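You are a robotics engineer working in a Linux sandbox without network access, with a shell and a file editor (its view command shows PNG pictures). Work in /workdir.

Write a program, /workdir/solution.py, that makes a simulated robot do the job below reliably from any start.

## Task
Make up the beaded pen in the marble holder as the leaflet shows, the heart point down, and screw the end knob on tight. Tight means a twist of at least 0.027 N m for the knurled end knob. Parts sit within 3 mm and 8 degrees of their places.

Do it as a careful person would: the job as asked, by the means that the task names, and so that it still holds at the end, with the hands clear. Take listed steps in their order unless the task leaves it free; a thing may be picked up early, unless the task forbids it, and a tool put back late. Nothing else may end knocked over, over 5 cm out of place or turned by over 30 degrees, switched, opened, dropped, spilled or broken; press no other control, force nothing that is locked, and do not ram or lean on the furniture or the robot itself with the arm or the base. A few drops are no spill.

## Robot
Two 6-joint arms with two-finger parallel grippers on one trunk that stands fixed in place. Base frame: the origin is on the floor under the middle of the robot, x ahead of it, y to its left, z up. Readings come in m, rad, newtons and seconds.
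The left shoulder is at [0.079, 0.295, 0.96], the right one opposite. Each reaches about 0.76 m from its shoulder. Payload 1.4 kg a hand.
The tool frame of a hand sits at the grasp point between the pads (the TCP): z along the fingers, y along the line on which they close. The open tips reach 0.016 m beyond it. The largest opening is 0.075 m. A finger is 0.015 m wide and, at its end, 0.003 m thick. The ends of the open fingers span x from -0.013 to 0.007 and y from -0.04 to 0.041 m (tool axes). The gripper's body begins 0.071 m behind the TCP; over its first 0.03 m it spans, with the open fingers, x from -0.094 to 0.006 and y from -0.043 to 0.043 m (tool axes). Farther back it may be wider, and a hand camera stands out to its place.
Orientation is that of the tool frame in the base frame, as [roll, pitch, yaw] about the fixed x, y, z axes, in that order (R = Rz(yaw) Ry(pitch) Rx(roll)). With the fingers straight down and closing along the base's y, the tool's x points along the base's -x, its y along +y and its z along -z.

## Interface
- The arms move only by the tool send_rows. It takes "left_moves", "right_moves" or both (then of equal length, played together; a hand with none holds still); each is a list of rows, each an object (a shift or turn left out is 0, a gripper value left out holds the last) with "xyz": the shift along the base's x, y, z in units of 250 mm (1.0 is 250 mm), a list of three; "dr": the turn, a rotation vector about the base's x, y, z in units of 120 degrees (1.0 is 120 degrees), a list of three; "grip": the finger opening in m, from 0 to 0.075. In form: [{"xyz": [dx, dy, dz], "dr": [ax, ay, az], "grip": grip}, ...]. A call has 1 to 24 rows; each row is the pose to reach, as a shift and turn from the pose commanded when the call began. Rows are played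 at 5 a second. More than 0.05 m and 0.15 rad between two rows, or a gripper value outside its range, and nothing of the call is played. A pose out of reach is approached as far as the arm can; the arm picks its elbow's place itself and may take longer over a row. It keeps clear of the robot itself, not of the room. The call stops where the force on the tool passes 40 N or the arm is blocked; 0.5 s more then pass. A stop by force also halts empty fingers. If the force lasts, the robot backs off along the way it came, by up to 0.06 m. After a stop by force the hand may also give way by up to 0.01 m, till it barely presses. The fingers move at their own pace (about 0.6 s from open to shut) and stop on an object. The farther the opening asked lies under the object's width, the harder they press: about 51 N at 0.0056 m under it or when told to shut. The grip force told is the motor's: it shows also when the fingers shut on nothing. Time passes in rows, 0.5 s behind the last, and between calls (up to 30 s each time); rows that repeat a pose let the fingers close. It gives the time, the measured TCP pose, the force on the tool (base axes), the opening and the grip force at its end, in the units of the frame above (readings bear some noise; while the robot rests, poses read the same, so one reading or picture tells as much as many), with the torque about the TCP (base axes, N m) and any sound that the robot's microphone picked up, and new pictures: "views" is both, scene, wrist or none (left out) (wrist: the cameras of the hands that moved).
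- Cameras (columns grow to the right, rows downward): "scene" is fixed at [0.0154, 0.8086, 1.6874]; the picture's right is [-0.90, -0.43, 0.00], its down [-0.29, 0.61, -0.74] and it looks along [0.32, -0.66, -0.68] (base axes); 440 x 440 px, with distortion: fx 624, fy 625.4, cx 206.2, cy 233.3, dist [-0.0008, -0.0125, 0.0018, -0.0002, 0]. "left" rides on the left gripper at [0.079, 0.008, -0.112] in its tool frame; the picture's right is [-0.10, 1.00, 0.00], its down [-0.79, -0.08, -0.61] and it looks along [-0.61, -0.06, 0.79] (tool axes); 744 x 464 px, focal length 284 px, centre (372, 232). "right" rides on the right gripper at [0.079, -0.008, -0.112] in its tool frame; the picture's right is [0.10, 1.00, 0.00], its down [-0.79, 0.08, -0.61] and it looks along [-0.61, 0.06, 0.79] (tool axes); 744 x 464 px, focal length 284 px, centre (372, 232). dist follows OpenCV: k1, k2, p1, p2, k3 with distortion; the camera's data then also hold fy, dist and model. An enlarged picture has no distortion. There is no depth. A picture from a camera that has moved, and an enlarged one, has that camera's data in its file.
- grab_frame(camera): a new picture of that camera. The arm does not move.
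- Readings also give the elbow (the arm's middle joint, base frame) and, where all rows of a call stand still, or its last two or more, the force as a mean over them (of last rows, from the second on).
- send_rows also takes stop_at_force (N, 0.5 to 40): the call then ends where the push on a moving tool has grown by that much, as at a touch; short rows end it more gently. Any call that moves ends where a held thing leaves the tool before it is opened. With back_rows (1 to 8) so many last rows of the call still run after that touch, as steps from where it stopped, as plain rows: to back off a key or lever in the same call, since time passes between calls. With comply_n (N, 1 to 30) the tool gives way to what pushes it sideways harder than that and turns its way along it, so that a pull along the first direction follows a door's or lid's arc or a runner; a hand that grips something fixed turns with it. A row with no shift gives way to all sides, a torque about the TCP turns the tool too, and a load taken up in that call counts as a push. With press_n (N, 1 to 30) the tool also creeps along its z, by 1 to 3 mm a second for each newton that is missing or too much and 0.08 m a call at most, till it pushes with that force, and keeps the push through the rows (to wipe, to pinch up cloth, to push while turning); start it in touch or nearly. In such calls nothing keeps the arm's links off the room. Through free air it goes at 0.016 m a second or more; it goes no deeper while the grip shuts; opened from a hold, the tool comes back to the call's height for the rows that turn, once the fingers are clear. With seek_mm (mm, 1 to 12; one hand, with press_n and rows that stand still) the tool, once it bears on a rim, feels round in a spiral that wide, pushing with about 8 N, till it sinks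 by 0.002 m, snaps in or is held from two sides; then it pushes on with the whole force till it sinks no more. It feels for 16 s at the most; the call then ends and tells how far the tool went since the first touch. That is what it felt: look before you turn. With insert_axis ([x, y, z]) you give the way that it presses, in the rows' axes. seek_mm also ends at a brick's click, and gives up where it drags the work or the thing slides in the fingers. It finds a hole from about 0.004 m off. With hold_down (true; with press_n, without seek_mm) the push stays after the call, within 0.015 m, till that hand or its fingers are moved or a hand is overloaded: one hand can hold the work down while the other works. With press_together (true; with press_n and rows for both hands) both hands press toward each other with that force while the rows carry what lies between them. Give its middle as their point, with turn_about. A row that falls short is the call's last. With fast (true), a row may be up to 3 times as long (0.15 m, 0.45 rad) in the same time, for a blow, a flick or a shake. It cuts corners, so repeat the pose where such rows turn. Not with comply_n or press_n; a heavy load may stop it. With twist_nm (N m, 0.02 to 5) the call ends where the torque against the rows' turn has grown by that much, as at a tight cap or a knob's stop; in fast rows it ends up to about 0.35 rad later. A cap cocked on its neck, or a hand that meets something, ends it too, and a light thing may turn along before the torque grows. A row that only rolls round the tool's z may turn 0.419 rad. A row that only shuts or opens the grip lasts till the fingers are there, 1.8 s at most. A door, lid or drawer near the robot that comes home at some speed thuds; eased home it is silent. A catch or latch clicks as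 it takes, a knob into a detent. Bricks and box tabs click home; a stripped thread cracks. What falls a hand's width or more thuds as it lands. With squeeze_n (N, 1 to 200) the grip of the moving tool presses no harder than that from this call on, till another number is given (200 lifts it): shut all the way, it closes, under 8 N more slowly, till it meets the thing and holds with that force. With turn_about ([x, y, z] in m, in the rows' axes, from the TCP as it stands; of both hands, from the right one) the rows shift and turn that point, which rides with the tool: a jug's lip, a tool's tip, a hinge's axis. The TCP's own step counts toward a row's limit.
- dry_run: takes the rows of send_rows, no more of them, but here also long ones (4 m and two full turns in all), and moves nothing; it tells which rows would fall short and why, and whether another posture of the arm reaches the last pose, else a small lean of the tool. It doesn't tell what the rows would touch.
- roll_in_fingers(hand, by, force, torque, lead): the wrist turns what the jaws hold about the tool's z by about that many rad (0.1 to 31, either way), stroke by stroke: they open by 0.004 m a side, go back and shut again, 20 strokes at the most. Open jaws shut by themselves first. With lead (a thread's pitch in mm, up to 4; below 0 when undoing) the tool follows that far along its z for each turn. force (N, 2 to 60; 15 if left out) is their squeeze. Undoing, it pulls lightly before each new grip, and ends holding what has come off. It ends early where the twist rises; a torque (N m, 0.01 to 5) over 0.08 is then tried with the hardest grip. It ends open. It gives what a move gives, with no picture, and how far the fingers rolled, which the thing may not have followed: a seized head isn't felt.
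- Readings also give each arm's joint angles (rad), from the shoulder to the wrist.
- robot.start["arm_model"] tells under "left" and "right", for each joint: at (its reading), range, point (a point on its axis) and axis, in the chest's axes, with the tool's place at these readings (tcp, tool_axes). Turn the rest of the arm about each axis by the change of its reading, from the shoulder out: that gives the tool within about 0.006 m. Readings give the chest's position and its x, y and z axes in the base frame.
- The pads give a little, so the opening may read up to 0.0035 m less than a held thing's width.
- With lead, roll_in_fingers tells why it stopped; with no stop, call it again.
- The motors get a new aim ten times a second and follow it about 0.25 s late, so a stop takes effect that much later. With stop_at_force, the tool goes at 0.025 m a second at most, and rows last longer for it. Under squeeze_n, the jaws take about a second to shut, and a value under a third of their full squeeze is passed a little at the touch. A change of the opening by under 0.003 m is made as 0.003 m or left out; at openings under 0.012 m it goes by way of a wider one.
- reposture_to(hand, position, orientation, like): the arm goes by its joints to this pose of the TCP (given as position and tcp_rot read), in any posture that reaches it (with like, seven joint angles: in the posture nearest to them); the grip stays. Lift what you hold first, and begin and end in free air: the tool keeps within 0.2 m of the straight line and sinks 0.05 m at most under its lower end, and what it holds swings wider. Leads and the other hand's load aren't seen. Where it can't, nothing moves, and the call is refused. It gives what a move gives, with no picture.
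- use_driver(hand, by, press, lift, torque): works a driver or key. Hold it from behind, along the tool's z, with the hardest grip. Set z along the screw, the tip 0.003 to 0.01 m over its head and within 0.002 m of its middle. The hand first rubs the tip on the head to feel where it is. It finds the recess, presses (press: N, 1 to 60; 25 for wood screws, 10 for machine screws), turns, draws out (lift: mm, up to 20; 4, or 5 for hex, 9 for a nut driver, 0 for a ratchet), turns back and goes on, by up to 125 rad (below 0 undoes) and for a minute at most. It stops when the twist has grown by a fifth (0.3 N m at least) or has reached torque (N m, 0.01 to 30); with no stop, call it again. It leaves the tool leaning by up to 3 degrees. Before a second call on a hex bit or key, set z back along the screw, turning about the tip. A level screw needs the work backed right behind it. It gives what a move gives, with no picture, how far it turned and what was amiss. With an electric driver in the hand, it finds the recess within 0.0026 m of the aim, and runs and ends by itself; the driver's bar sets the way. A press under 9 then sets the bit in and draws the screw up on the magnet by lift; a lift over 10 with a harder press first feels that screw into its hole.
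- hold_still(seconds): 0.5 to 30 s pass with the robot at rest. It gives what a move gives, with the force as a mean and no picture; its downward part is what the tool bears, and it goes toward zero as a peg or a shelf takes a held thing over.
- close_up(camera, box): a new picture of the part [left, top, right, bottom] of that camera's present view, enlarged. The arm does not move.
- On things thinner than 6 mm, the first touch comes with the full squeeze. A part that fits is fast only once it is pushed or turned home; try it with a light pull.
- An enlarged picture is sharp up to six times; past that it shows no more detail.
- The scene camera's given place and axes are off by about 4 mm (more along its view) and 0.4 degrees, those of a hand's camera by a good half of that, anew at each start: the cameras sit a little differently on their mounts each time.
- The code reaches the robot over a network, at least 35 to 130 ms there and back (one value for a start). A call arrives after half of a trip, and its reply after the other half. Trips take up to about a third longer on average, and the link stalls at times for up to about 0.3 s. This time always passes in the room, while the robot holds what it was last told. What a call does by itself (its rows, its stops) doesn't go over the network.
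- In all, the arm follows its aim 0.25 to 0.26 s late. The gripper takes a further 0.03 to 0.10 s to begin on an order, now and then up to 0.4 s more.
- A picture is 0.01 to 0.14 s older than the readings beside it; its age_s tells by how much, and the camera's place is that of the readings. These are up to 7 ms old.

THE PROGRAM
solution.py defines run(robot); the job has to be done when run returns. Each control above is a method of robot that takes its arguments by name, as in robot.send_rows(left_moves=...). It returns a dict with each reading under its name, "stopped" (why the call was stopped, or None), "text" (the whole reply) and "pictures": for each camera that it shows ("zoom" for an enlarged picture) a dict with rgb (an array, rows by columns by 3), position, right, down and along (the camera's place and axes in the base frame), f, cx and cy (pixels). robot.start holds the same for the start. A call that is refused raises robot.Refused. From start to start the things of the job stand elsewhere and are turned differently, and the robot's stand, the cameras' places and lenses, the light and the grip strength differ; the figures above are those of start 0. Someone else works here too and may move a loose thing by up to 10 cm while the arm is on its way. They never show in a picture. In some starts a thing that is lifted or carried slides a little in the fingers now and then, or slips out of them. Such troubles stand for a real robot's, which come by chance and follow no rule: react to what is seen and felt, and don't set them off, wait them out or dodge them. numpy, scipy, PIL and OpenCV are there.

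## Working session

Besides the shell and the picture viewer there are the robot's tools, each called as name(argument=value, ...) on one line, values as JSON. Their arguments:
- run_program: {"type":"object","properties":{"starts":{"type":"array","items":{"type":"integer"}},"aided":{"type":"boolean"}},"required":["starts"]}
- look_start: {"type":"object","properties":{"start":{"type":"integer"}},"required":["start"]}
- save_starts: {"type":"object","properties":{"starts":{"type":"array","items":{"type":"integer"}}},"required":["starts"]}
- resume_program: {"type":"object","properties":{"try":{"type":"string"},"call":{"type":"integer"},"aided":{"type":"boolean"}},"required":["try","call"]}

Start 0 reads:
time: 0.0
left_position: [0.327, 0.221, 0.973]
left_tcp_rot: [-3.14, 0.005, 3.14]
left_force: [-0.5, 0.5, -0.1]
left_moment: [-0.03, 0.01, -0.02]
left_grip_width: 0.075
left_gripper_force: 0.1
left_joint angles: [0.248, 0.182, 0.0, 1.655, 1.302, 1.571, 0.246]
left_elbow: [0.1259, 0.283, 1.22]
right_position: [0.2863, -0.4301, 0.9701]
right_tcp_rot: [-3.129, 0.002, 3.138]
right_force: [0.7, -0.5, 0.4]
right_moment: [-0.03, -0.03, 0.02]
right_grip_width: 0.075
right_gripper_force: 0.1
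right_joint angles: [-0.443, 0.099, 0.0, 1.761, 1.276, 1.581, -0.44]
right_elbow: [0.1018, -0.32, 1.223]
chest position: [-0.0, -0.0002, 0.9599]
chest axes: [[1.0, 0.0, 0.0], [0.0, 1.0, 0.0], [0.0, 0.0, 1.0]]
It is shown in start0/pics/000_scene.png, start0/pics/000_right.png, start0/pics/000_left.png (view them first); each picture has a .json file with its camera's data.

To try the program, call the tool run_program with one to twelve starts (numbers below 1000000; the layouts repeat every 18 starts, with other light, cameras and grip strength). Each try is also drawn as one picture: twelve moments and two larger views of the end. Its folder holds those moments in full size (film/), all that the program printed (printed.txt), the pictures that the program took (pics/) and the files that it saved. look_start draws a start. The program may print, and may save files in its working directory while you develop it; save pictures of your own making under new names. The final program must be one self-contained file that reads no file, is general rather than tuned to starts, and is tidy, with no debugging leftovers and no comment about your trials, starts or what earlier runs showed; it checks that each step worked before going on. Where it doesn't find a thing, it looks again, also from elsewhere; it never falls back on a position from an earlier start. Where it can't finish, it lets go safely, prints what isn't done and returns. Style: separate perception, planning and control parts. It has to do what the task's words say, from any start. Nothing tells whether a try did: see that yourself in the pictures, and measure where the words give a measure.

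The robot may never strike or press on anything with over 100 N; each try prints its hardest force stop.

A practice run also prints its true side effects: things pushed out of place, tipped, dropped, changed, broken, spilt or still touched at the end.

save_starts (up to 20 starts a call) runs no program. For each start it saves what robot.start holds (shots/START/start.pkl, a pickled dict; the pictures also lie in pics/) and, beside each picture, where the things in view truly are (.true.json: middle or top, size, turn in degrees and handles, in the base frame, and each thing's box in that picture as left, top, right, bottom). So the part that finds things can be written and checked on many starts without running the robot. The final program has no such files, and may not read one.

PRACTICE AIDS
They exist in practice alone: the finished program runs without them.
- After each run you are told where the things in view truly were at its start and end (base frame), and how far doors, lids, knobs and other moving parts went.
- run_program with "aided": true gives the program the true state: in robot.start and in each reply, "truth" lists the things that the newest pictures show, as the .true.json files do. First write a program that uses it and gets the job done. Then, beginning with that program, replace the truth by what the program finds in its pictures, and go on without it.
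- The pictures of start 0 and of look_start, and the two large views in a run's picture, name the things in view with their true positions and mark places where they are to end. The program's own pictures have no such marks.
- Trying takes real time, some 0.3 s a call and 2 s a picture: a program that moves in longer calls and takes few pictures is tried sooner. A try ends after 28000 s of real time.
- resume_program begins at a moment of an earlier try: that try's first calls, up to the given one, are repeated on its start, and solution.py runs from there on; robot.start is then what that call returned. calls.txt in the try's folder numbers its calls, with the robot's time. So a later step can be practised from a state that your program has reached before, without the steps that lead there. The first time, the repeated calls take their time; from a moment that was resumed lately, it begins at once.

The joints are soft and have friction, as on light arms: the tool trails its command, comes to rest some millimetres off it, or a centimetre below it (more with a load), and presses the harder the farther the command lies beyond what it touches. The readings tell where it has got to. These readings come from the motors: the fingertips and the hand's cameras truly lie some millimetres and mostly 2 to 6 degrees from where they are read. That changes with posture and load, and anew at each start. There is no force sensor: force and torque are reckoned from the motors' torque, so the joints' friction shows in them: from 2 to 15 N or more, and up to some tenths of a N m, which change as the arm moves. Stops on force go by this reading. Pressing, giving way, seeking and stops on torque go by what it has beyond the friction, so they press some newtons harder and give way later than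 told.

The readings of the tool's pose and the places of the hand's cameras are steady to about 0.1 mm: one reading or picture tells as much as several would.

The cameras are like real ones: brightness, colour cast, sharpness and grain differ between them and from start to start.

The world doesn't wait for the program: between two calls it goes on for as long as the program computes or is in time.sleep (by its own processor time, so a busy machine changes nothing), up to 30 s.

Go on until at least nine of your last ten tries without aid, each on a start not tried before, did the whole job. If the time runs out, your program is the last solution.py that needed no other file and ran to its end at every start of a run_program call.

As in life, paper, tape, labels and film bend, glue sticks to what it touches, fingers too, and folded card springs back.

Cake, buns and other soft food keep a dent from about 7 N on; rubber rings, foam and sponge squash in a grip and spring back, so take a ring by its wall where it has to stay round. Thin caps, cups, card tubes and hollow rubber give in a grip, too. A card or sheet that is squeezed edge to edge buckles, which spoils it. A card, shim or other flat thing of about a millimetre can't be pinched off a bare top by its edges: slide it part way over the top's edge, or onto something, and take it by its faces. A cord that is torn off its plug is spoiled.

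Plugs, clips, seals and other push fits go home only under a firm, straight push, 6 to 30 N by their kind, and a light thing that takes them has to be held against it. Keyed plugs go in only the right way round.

```bash
cd /workdir; ls -laR . | head -50; cat start0/pics/*.json; nproc; free -g; python3 --version; python3 -c "import cv2, scipy, numpy; print(cv2.__version__, scipy.__version__, numpy.__version__)"
```

```text
.:
total 16
drwxr-xr-x  4 agent agent 4096 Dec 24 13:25 .
drwxr-xr-x 22 root  root  4096 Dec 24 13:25 ..
drwxr-xr-x  2 agent agent 4096 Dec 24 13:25 pics
drwxr-xr-x  3 agent agent 4096 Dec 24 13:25 start0

./pics:
total 8
drwxr-xr-x 2 agent agent 4096 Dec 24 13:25 .
drwxr-xr-x 4 agent agent 4096 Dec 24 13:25 ..

./start0:
total 12
drwxr-xr-x 3 agent agent 4096 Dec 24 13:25 .
drwxr-xr-x 4 agent agent 4096 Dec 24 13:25 ..
drwxr-xr-x 2 agent agent 4096 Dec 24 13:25 pics

./start0/pics:
total 1180
drwxr-xr-x 2 agent agent   4096 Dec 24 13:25 .
drwxr-xr-x 3 agent agent   4096 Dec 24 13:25 ..
-rw-r--r-- 1 agent agent    199 Jan  1  1970 000_left.json
-rw-r--r-- 1 agent agent 382813 Jan  1  1970 000_left.png
-rw-r--r-- 1 agent agent    199 Jan  1  1970 000_right.json
-rw-r--r-- 1 agent agent 500998 Jan  1  1970 000_right.png
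-rw-r--r-- 1 agent agent    277 Jan  1  1970 000_scene.json
-rw-r--r-- 1 agent agent 295183 Jan  1  1970 000_scene.png
{"position": [0.2467, 0.2291, 1.0853], "right": [0.0998, 0.995, -0.0022], "down": [0.7833, -0.0772, 0.6168], "along": [0.6136, -0.0633, -0.7871], "f": 284.3, "cx": 372.0, "cy": 232.0, "age_s": 0.034}{"position": [0.2077, -0.437, 1.0815], "right": [-0.0932, 0.9955, -0.0125], "down": [0.7857, 0.0812, 0.6133], "along": [0.6115, 0.0474, -0.7898], "f": 284.3, "cx": 372.0, "cy": 232.0, "age_s": 0.031}{"position": [0.0154, 0.8086, 1.6874], "right": [-0.901, -0.4339, 0.0], "down": [-0.2938, 0.6101, -0.7359], "along": [0.3193, -0.663, -0.6771], "f": 624.0, "cx": 206.2, "cy": 233.3, "fy": 625.4, "dist": [-0.0008, -0.0125, 0.0018, -0.0002, 0], "model": "radial", "age_s": 0.098}2
               total        used        free      shared  buff/cache   available
Mem:               3           0           3           0           0           3
Swap:              0           0           0
Python 3.13.15
4.12.0 1.16.1 2.3.5
```

View /workdir/start0/pics/000_scene.png

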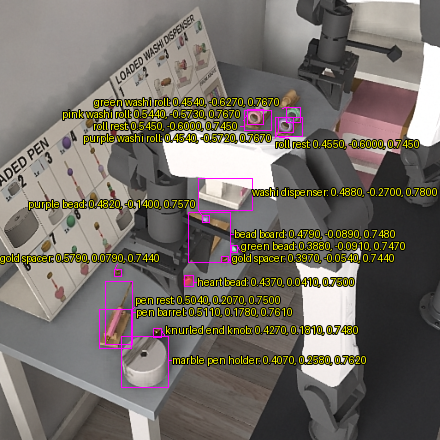

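View /workdir/start0/pics/000_right.png

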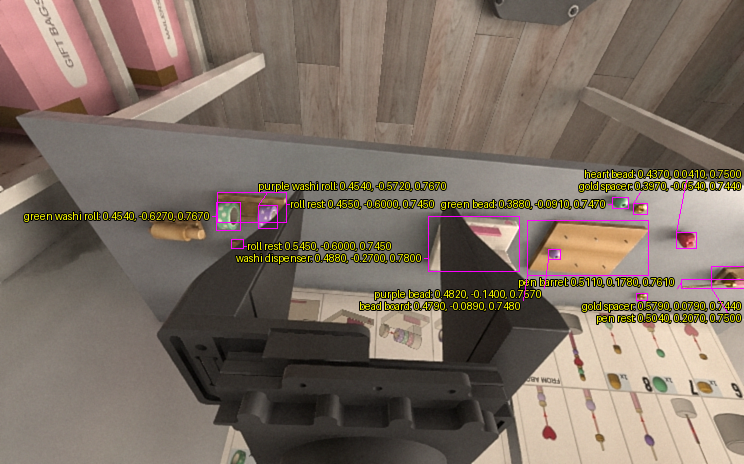

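View /workdir/start0/pics/000_left.png

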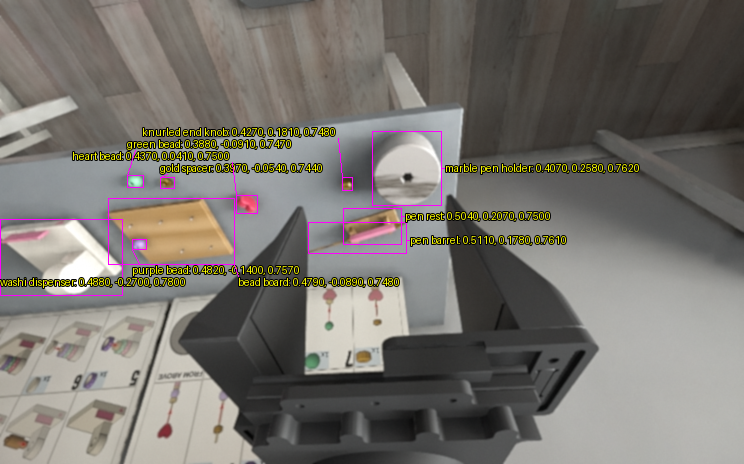

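save_starts(starts=[0,1,2,3,4,5,6,7,8,9,10,11,12,13,14,15,16,17])

```text
shots/0: start.pkl, pics/000_scene.true.json, pics/000_right.true.json, pics/000_left.true.json
shots/1: start.pkl, pics/000_scene.true.json, pics/000_right.true.json, pics/000_left.true.json
shots/2: start.pkl, pics/000_scene.true.json, pics/000_right.true.json, pics/000_left.true.json
shots/3: start.pkl, pics/000_scene.true.json, pics/000_right.true.json, pics/000_left.true.json
shots/4: start.pkl, pics/000_scene.true.json, pics/000_right.true.json, pics/000_left.true.json
shots/5: start.pkl, pics/000_scene.true.json, pics/000_right.true.json, pics/000_left.true.json
shots/6: start.pkl, pics/000_scene.true.json, pics/000_right.true.json, pics/000_left.true.json
shots/7: start.pkl, pics/000_scene.true.json, pics/000_right.true.json, pics/000_left.true.json
shots/8: start.pkl, pics/000_scene.true.json, pics/000_right.true.json, pics/000_left.true.json
shots/9: start.pkl, pics/000_scene.true.json, pics/000_right.true.json, pics/000_left.true.json
shots/10: start.pkl, pics/000_scene.true.json, pics/000_right.true.json, pics/000_left.true.json
shots/11: start.pkl, pics/000_scene.true.json, pics/000_right.true.json, pics/000_left.true.json
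shots/12: start.pkl, pics/000_scene.true.json, pics/000_right.true.json, pics/000_left.true.json
shots/13: start.pkl, pics/000_scene.true.json, pics/000_right.true.json, pics/000_left.true.json
shots/14: start.pkl, pics/000_scene.true.json, pics/000_right.true.json, pics/000_left.true.json
shots/15: start.pkl, pics/000_scene.true.json, pics/000_right.true.json, pics/000_left.true.json
shots/16: start.pkl, pics/000_scene.true.json, pics/000_right.true.json, pics/000_left.true.json
shots/17: start.pkl, pics/000_scene.true.json, pics/000_right.true.json, pics/000_left.true.json
```

look_start(start=1)

```text
time: 0.0
left_position: [0.2991, 0.2556, 1.0261]
left_tcp_rot: [3.131, -0.012, 3.138]
left_force: [-0.4, 0.5, 0.3]
left_moment: [0.02, 0.01, 0.01]
left_grip_width: 0.075
left_gripper_force: 0.0
left_joint angles: [0.161, 0.08, 0.0, 1.56, 1.515, 1.58, 0.157]
left_elbow: [0.101, 0.2929, 1.2232]
right_position: [0.2928, -0.4141, 0.9707]
right_tcp_rot: [-3.133, -0.003, 3.138]
right_force: [0.7, 0.7, -0.1]
right_moment: [-0.01, -0.02, -0.01]
right_grip_width: 0.075
right_gripper_force: 0.0
right_joint angles: [-0.386, 0.105, 0.0, 1.752, 1.285, 1.581, -0.382]
right_elbow: [0.104, -0.318, 1.223]
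chest position: [-0.0001, 0.0, 0.9601]
chest axes: [[1.0, -0.0004, 0.0], [0.0004, 1.0, 0.0], [0.0, 0.0, 1.0]]
pictures: runs/002_start1/pics/000_scene.png, runs/002_start1/pics/000_right.png, runs/002_start1/pics/000_left.png
```

```bash
cd /workdir; ls -R shots/0; cat shots/0/pics/000_scene.true.json; echo; cat shots/0/pics/000_left.true.json; python3 -c "
import pickle
s=pickle.load(open('shots/0/start.pkl','rb'))
for k,v in s.items():
    if k!='pictures': print(k, v)
for k,v in s['pictures'].items():
    print(k, {a:(b if a!='rgb' else b.shape) for a,b in v.items()})
"
```

```text
shots/0:
pics
start.pkl

shots/0/pics:
000_left.json
000_left.png
000_left.true.json
000_right.json
000_right.png
000_right.true.json
000_scene.json
000_scene.png
000_scene.true.json
{"time_s": 0.0, "things": [{"name": "marble pen holder", "centre": [0.407, 0.258, 0.762], "size": [0.08, 0.08, 0.044], "yaw": -4.0, "tilt": 0, "foot_top_z": [0.74, 0.784], "box": [121, 336, 168, 387]}, {"name": "pen barrel", "centre": [0.511, 0.178, 0.761], "size": [0.01, 0.012, 0.158], "yaw": 104.0, "tilt": 90, "foot_top_z": [0.756, 0.766], "box": [105, 281, 132, 344]}, {"name": "purple bead", "centre": [0.482, -0.14, 0.757], "size": [0.016, 0.016, 0.014], "yaw": 15.0, "tilt": 0, "foot_top_z": [0.75, 0.764], "box": [202, 215, 209, 222]}, {"name": "gold spacer", "centre": [0.397, -0.054, 0.744], "size": [0.014, 0.014, 0.008], "yaw": -7.0, "tilt": 0, "foot_top_z": [0.74, 0.748], "box": [221, 256, 228, 262]}, {"name": "heart bead", "centre": [0.437, 0.041, 0.75], "size": [0.026, 0.011, 0.02], "yaw": -147.0, "tilt": 0, "foot_top_z": [0.74, 0.76], "box": [184, 275, 193, 286]}, {"name": "gold spacer", "centre": [0.579, 0.079, 0.744], "size": [0.014, 0.014, 0.008], "yaw": -62.0, "tilt": 0, "foot_top_z": [0.74, 0.748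], "box": [114, 269, 121, 276]}, {"name": "green bead", "centre": [0.388, -0.091, 0.747], "size": [0.016, 0.016, 0.014], "yaw": -125.0, "tilt": 0, "foot_top_z": [0.74, 0.754], "box": [231, 245, 237, 252]}, {"name": "knurled end knob", "centre": [0.427, 0.181, 0.748], "size": [0.014, 0.014, 0.016], "yaw": -3.0, "tilt": 0, "foot_top_z": [0.74, 0.756], "box": [153, 328, 161, 337]}, {"name": "pen rest", "centre": [0.504, 0.207, 0.75], "size": [0.08, 0.036, 0.02], "yaw": -76.0, "tilt": 0, "foot_top_z": [0.74, 0.76], "box": [99, 309, 131, 348]}, {"name": "purple washi roll", "centre": [0.454, -0.572, 0.767], "size": [0.038, 0.038, 0.015], "yaw": 0.0, "tilt": 90, "foot_top_z": [0.747, 0.787], "box": [278, 117, 293, 132]}, {"name": "green washi roll", "centre": [0.454, -0.627, 0.767], "size": [0.038, 0.038, 0.015], "yaw": 0.0, "tilt": 90, "foot_top_z": [0.747, 0.787], "box": [286, 107, 300, 122]}, {"name": "roll rest", "centre": [0.455, -0.6, 0.745], "size": [0.095, 0.044, 0.011], "yaw": -90.0, "tilt": 0, "foot_top_z": [0.74, 0.751], "box": [275, 117, 302, 136]}, {"name": "washi dispenser", "centre": [0.488, -0.27, 0.78], "size": [0.11, 0.105, 0.08], "yaw": -90.0, "tilt": 0, "foot_top_z": [0.74, 0.82], "box": [198, 178, 252, 210]}, {"name": "pink washi roll", "centre": [0.544, -0.573, 0.767], "size": [0.038, 0.038, 0.015], "yaw": 0.0, "tilt": 90, "foot_top_z": [0.747, 0.787], "box": [247, 109, 263, 124]}, {"name": "roll rest", "centre": [0.545, -0.6, 0.745], "size": [0.095, 0.044, 0.011], "yaw": -90.0, "tilt": 0, "foot_top_z": [0.74, 0.751], "box": [244, 110, 271, 130]}, {"name": "bead board", "centre": [0.479, -0.089, 0.748], "size": [0.136, 0.1, 0.017], "yaw": -89.0, "tilt": 0, "foot_top_z": [0.74, 0.757], "box": [188, 212, 230, 262]}]}
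{"time_s": 0.0, "things": [{"name": "marble pen holder", "centre": [0.407, 0.258, 0.762], "size": [0.08, 0.08, 0.044], "yaw": -4.0, "tilt": 0, "foot_top_z": [0.74, 0.784], "box": [372, 131, 441, 205]}, {"name": "pen barrel", "centre": [0.511, 0.178, 0.761], "size": [0.01, 0.012, 0.158], "yaw": 104.0, "tilt": 90, "foot_top_z": [0.756, 0.766], "box": [308, 222, 406, 253]}, {"name": "purple bead", "centre": [0.482, -0.14, 0.757], "size": [0.016, 0.016, 0.014], "yaw": 15.0, "tilt": 0, "foot_top_z": [0.75, 0.764], "box": [132, 239, 146, 249]}, {"name": "gold spacer", "centre": [0.397, -0.054, 0.744], "size": [0.014, 0.014, 0.008], "yaw": -7.0, "tilt": 0, "foot_top_z": [0.74, 0.748], "box": [160, 177, 174, 188]}, {"name": "heart bead", "centre": [0.437, 0.041, 0.75], "size": [0.026, 0.011, 0.02], "yaw": -147.0, "tilt": 0, "foot_top_z": [0.74, 0.76], "box": [236, 195, 257, 213]}, {"name": "gold spacer", "centre": [0.579, 0.079, 0.744], "size": [0.014, 0.014, 0.008], "yaw": -62.0, "tilt": 0, "foot_top_z": [0.74, 0.748]}, {"name": "green bead", "centre": [0.388, -0.091, 0.747], "size": [0.016, 0.016, 0.014], "yaw": -125.0, "tilt": 0, "foot_top_z": [0.74, 0.754], "box": [127, 175, 143, 187]}, {"name": "knurled end knob", "centre": [0.427, 0.181, 0.748], "size": [0.014, 0.014, 0.016], "yaw": -3.0, "tilt": 0, "foot_top_z": [0.74, 0.756], "box": [342, 177, 352, 190]}, {"name": "pen rest", "centre": [0.504, 0.207, 0.75], "size": [0.08, 0.036, 0.02], "yaw": -76.0, "tilt": 0, "foot_top_z": [0.74, 0.76], "box": [343, 208, 401, 244]}, {"name": "purple washi roll", "centre": [0.454, -0.572, 0.767], "size": [0.038, 0.038, 0.015], "yaw": 0.0, "tilt": 90, "foot_top_z": [0.747, 0.787]}, {"name": "green washi roll", "centre": [0.454, -0.627, 0.767], "size": [0.038, 0.038, 0.015], "yaw": 0.0, "tilt":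 90, "foot_top_z": [0.747, 0.787]}, {"name": "roll rest", "centre": [0.455, -0.6, 0.745], "size": [0.095, 0.044, 0.011], "yaw": -90.0, "tilt": 0, "foot_top_z": [0.74, 0.751]}, {"name": "washi dispenser", "centre": [0.488, -0.27, 0.78], "size": [0.11, 0.105, 0.08], "yaw": -90.0, "tilt": 0, "foot_top_z": [0.74, 0.82], "box": [0, 219, 122, 295]}, {"name": "pink washi roll", "centre": [0.544, -0.573, 0.767], "size": [0.038, 0.038, 0.015], "yaw": 0.0, "tilt": 90, "foot_top_z": [0.747, 0.787]}, {"name": "roll rest", "centre": [0.545, -0.6, 0.745], "size": [0.095, 0.044, 0.011], "yaw": -90.0, "tilt": 0, "foot_top_z": [0.74, 0.751]}, {"name": "bead board", "centre": [0.479, -0.089, 0.748], "size": [0.136, 0.1, 0.017], "yaw": -89.0, "tilt": 0, "foot_top_z": [0.74, 0.757], "box": [108, 198, 234, 264]}]}stopped None
text time: 0.0
left_position: [0.327, 0.221, 0.973]
left_tcp_rot: [-3.14, 0.005, 3.14]
left_force: [-0.5, 0.5, -0.1]
left_moment: [-0.03, 0.01, -0.02]
left_grip_width: 0.075
left_gripper_force: 0.1
left_joint angles: [0.248, 0.182, 0.0, 1.655, 1.302, 1.571, 0.246]
left_elbow: [0.1259, 0.283, 1.22]
right_position: [0.2863, -0.4301, 0.9701]
right_tcp_rot: [-3.129, 0.002, 3.138]
right_force: [0.7, -0.5, 0.4]
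right_moment: [-0.03, -0.03, 0.02]
right_grip_width: 0.075
right_gripper_force: 0.1
right_joint angles: [-0.443, 0.099, 0.0, 1.761, 1.276, 1.581, -0.44]
right_elbow: [0.1018, -0.32, 1.223]
chest position: [-0.0, -0.0002, 0.9599]
chest axes: [[1.0, 0.0, 0.0], [0.0, 1.0, 0.0], [0.0, 0.0, 1.0]]
time 0.0
left_position [0.327, 0.221, 0.973]
left_tcp_rot [-3.14, 0.005, 3.14]
left_force [-0.5, 0.5, -0.1]
left_moment [-0.03, 0.01, -0.02]
left_grip_width 0.075
left_gripper_force 0.1
left_joint angles [0.248, 0.182, 0.0, 1.655, 1.302, 1.571, 0.246]
left_elbow [0.1259, 0.283, 1.22]
right_position [0.2863, -0.4301, 0.9701]
right_tcp_rot [-3.129, 0.002, 3.138]
right_force [0.7, -0.5, 0.4]
right_moment [-0.03, -0.03, 0.02]
right_grip_width 0.075
right_gripper_force 0.1
right_joint angles [-0.443, 0.099, 0.0, 1.761, 1.276, 1.581, -0.44]
right_elbow [0.1018, -0.32, 1.223]
chest position [-0.0, -0.0002, 0.9599]
chest axes [[1.0, 0.0, 0.0], [0.0, 1.0, 0.0], [0.0, 0.0, 1.0]]
arm_model {'left': {'at': [0.24836, 0.18117, 0.0, 1.65405, 1.30132, 1.5701, 0.24644], 'range': [[-2.58309, 3.01942], [-1.53589, 2.05949], [0.0, 0.0], [0.03491, 3.05433], [-1.53589, 1.53589], [0.03491, 3.10669], [-2.05949, 2.05949]], 'point': [[0.06, 0.3, -0.0409], [0.0794, 0.2951, 0.0], [0.0794, 0.2951, 0.0], [0.1255, 0.2834, 0.2597], [0.3699, 0.2214, 0.2535], [0.4086, 0.2116, 0.1797], [0.3705, 0.2213, 0.1442]], 'axis': [[0.0, 0.0, -1.0], [0.2458, 0.9693, 0.0], [0.0, 0.0, 0.0], [0.2458, 0.9693, 0.0], [0.2458, 0.9693, 0.0], [0.9693, -0.2458, 0.0049], [-0.0046, 0.002, 1.0]], 'slides': [False, False, False, False, False, False, False], 'tcp': [0.3271, 0.2211, 0.013], 'tool_axes': [[-1.0, 0.0018, -0.0046], [0.0018, 1.0, -0.002], [0.0046, -0.002, -1.0]]}, 'right': {'at': [-0.44384, 0.09948, 0.0, 1.76051, 1.27496, 1.5804, -0.44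], 'range': [[-2.58309, 3.01942], [-1.53589, 2.05949], [0.0, 0.0], [0.03491, 3.05433], [-1.53589, 1.53589], [0.03491, 3.10669], [-2.05949, 2.05949]], 'point': [[0.06, -0.3, -0.0409], [0.0781, -0.3086, 0.0], [0.0781, -0.3086, 0.0], [0.1018, -0.3198, 0.2627], [0.3293, -0.428, 0.2503], [0.3654, -0.4452, 0.1766], [0.3298, -0.4286, 0.141]], 'axis': [[0.0, 0.0, 1.0], [0.4294, 0.9031, 0.0], [0.0, 0.0, 0.0], [0.4294, 0.9031, 0.0], [0.4294, 0.9031, 0.0], [-0.9031, 0.4294, -0.0066], [0.0018, -0.0116, -0.9999]], 'slides': [False, False, False, False, False, False, False], 'tcp': [0.286, -0.43, 0.01], 'tool_axes': [[-1.0, 0.0038, -0.0018], [0.0038, 0.9999, -0.0116], [0.0018, -0.0116, -0.9999]]}}
scene {'position': array([0.0154, 0.8086, 1.6874]), 'right': array([-0.901 , -0.4339,  0.    ]), 'down': array([-0.2938,  0.6101, -0.7359]), 'along': array([ 0.3193, -0.663 , -0.6771]), 'f': 624.0, 'cx': 206.2, 'cy': 233.3, 'fy': 625.4, 'dist': array([-0.0008, -0.0125,  0.0018, -0.0002,  0.    ]), 'model': 'radial', 'age_s': 0.098, 'rgb': (440, 440, 3)}
right {'position': array([ 0.2077, -0.437 ,  1.0815]), 'right': array([-0.0932,  0.9955, -0.0125]), 'down': array([0.7857, 0.0812, 0.6133]), 'along': array([ 0.6115,  0.0474, -0.7898]), 'f': 284.3, 'cx': 372.0, 'cy': 232.0, 'age_s': 0.031, 'rgb': (464, 744, 3)}
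left {'position': array([0.2467, 0.2291, 1.0853]), 'right': array([ 0.0998,  0.995 , -0.0022]), 'down': array([ 0.7833, -0.0772,  0.6168]), 'along': array([ 0.6136, -0.0633, -0.7871]), 'f': 284.3, 'cx': 372.0, 'cy': 232.0, 'age_s': 0.034, 'rgb': (464, 744, 3)}
```

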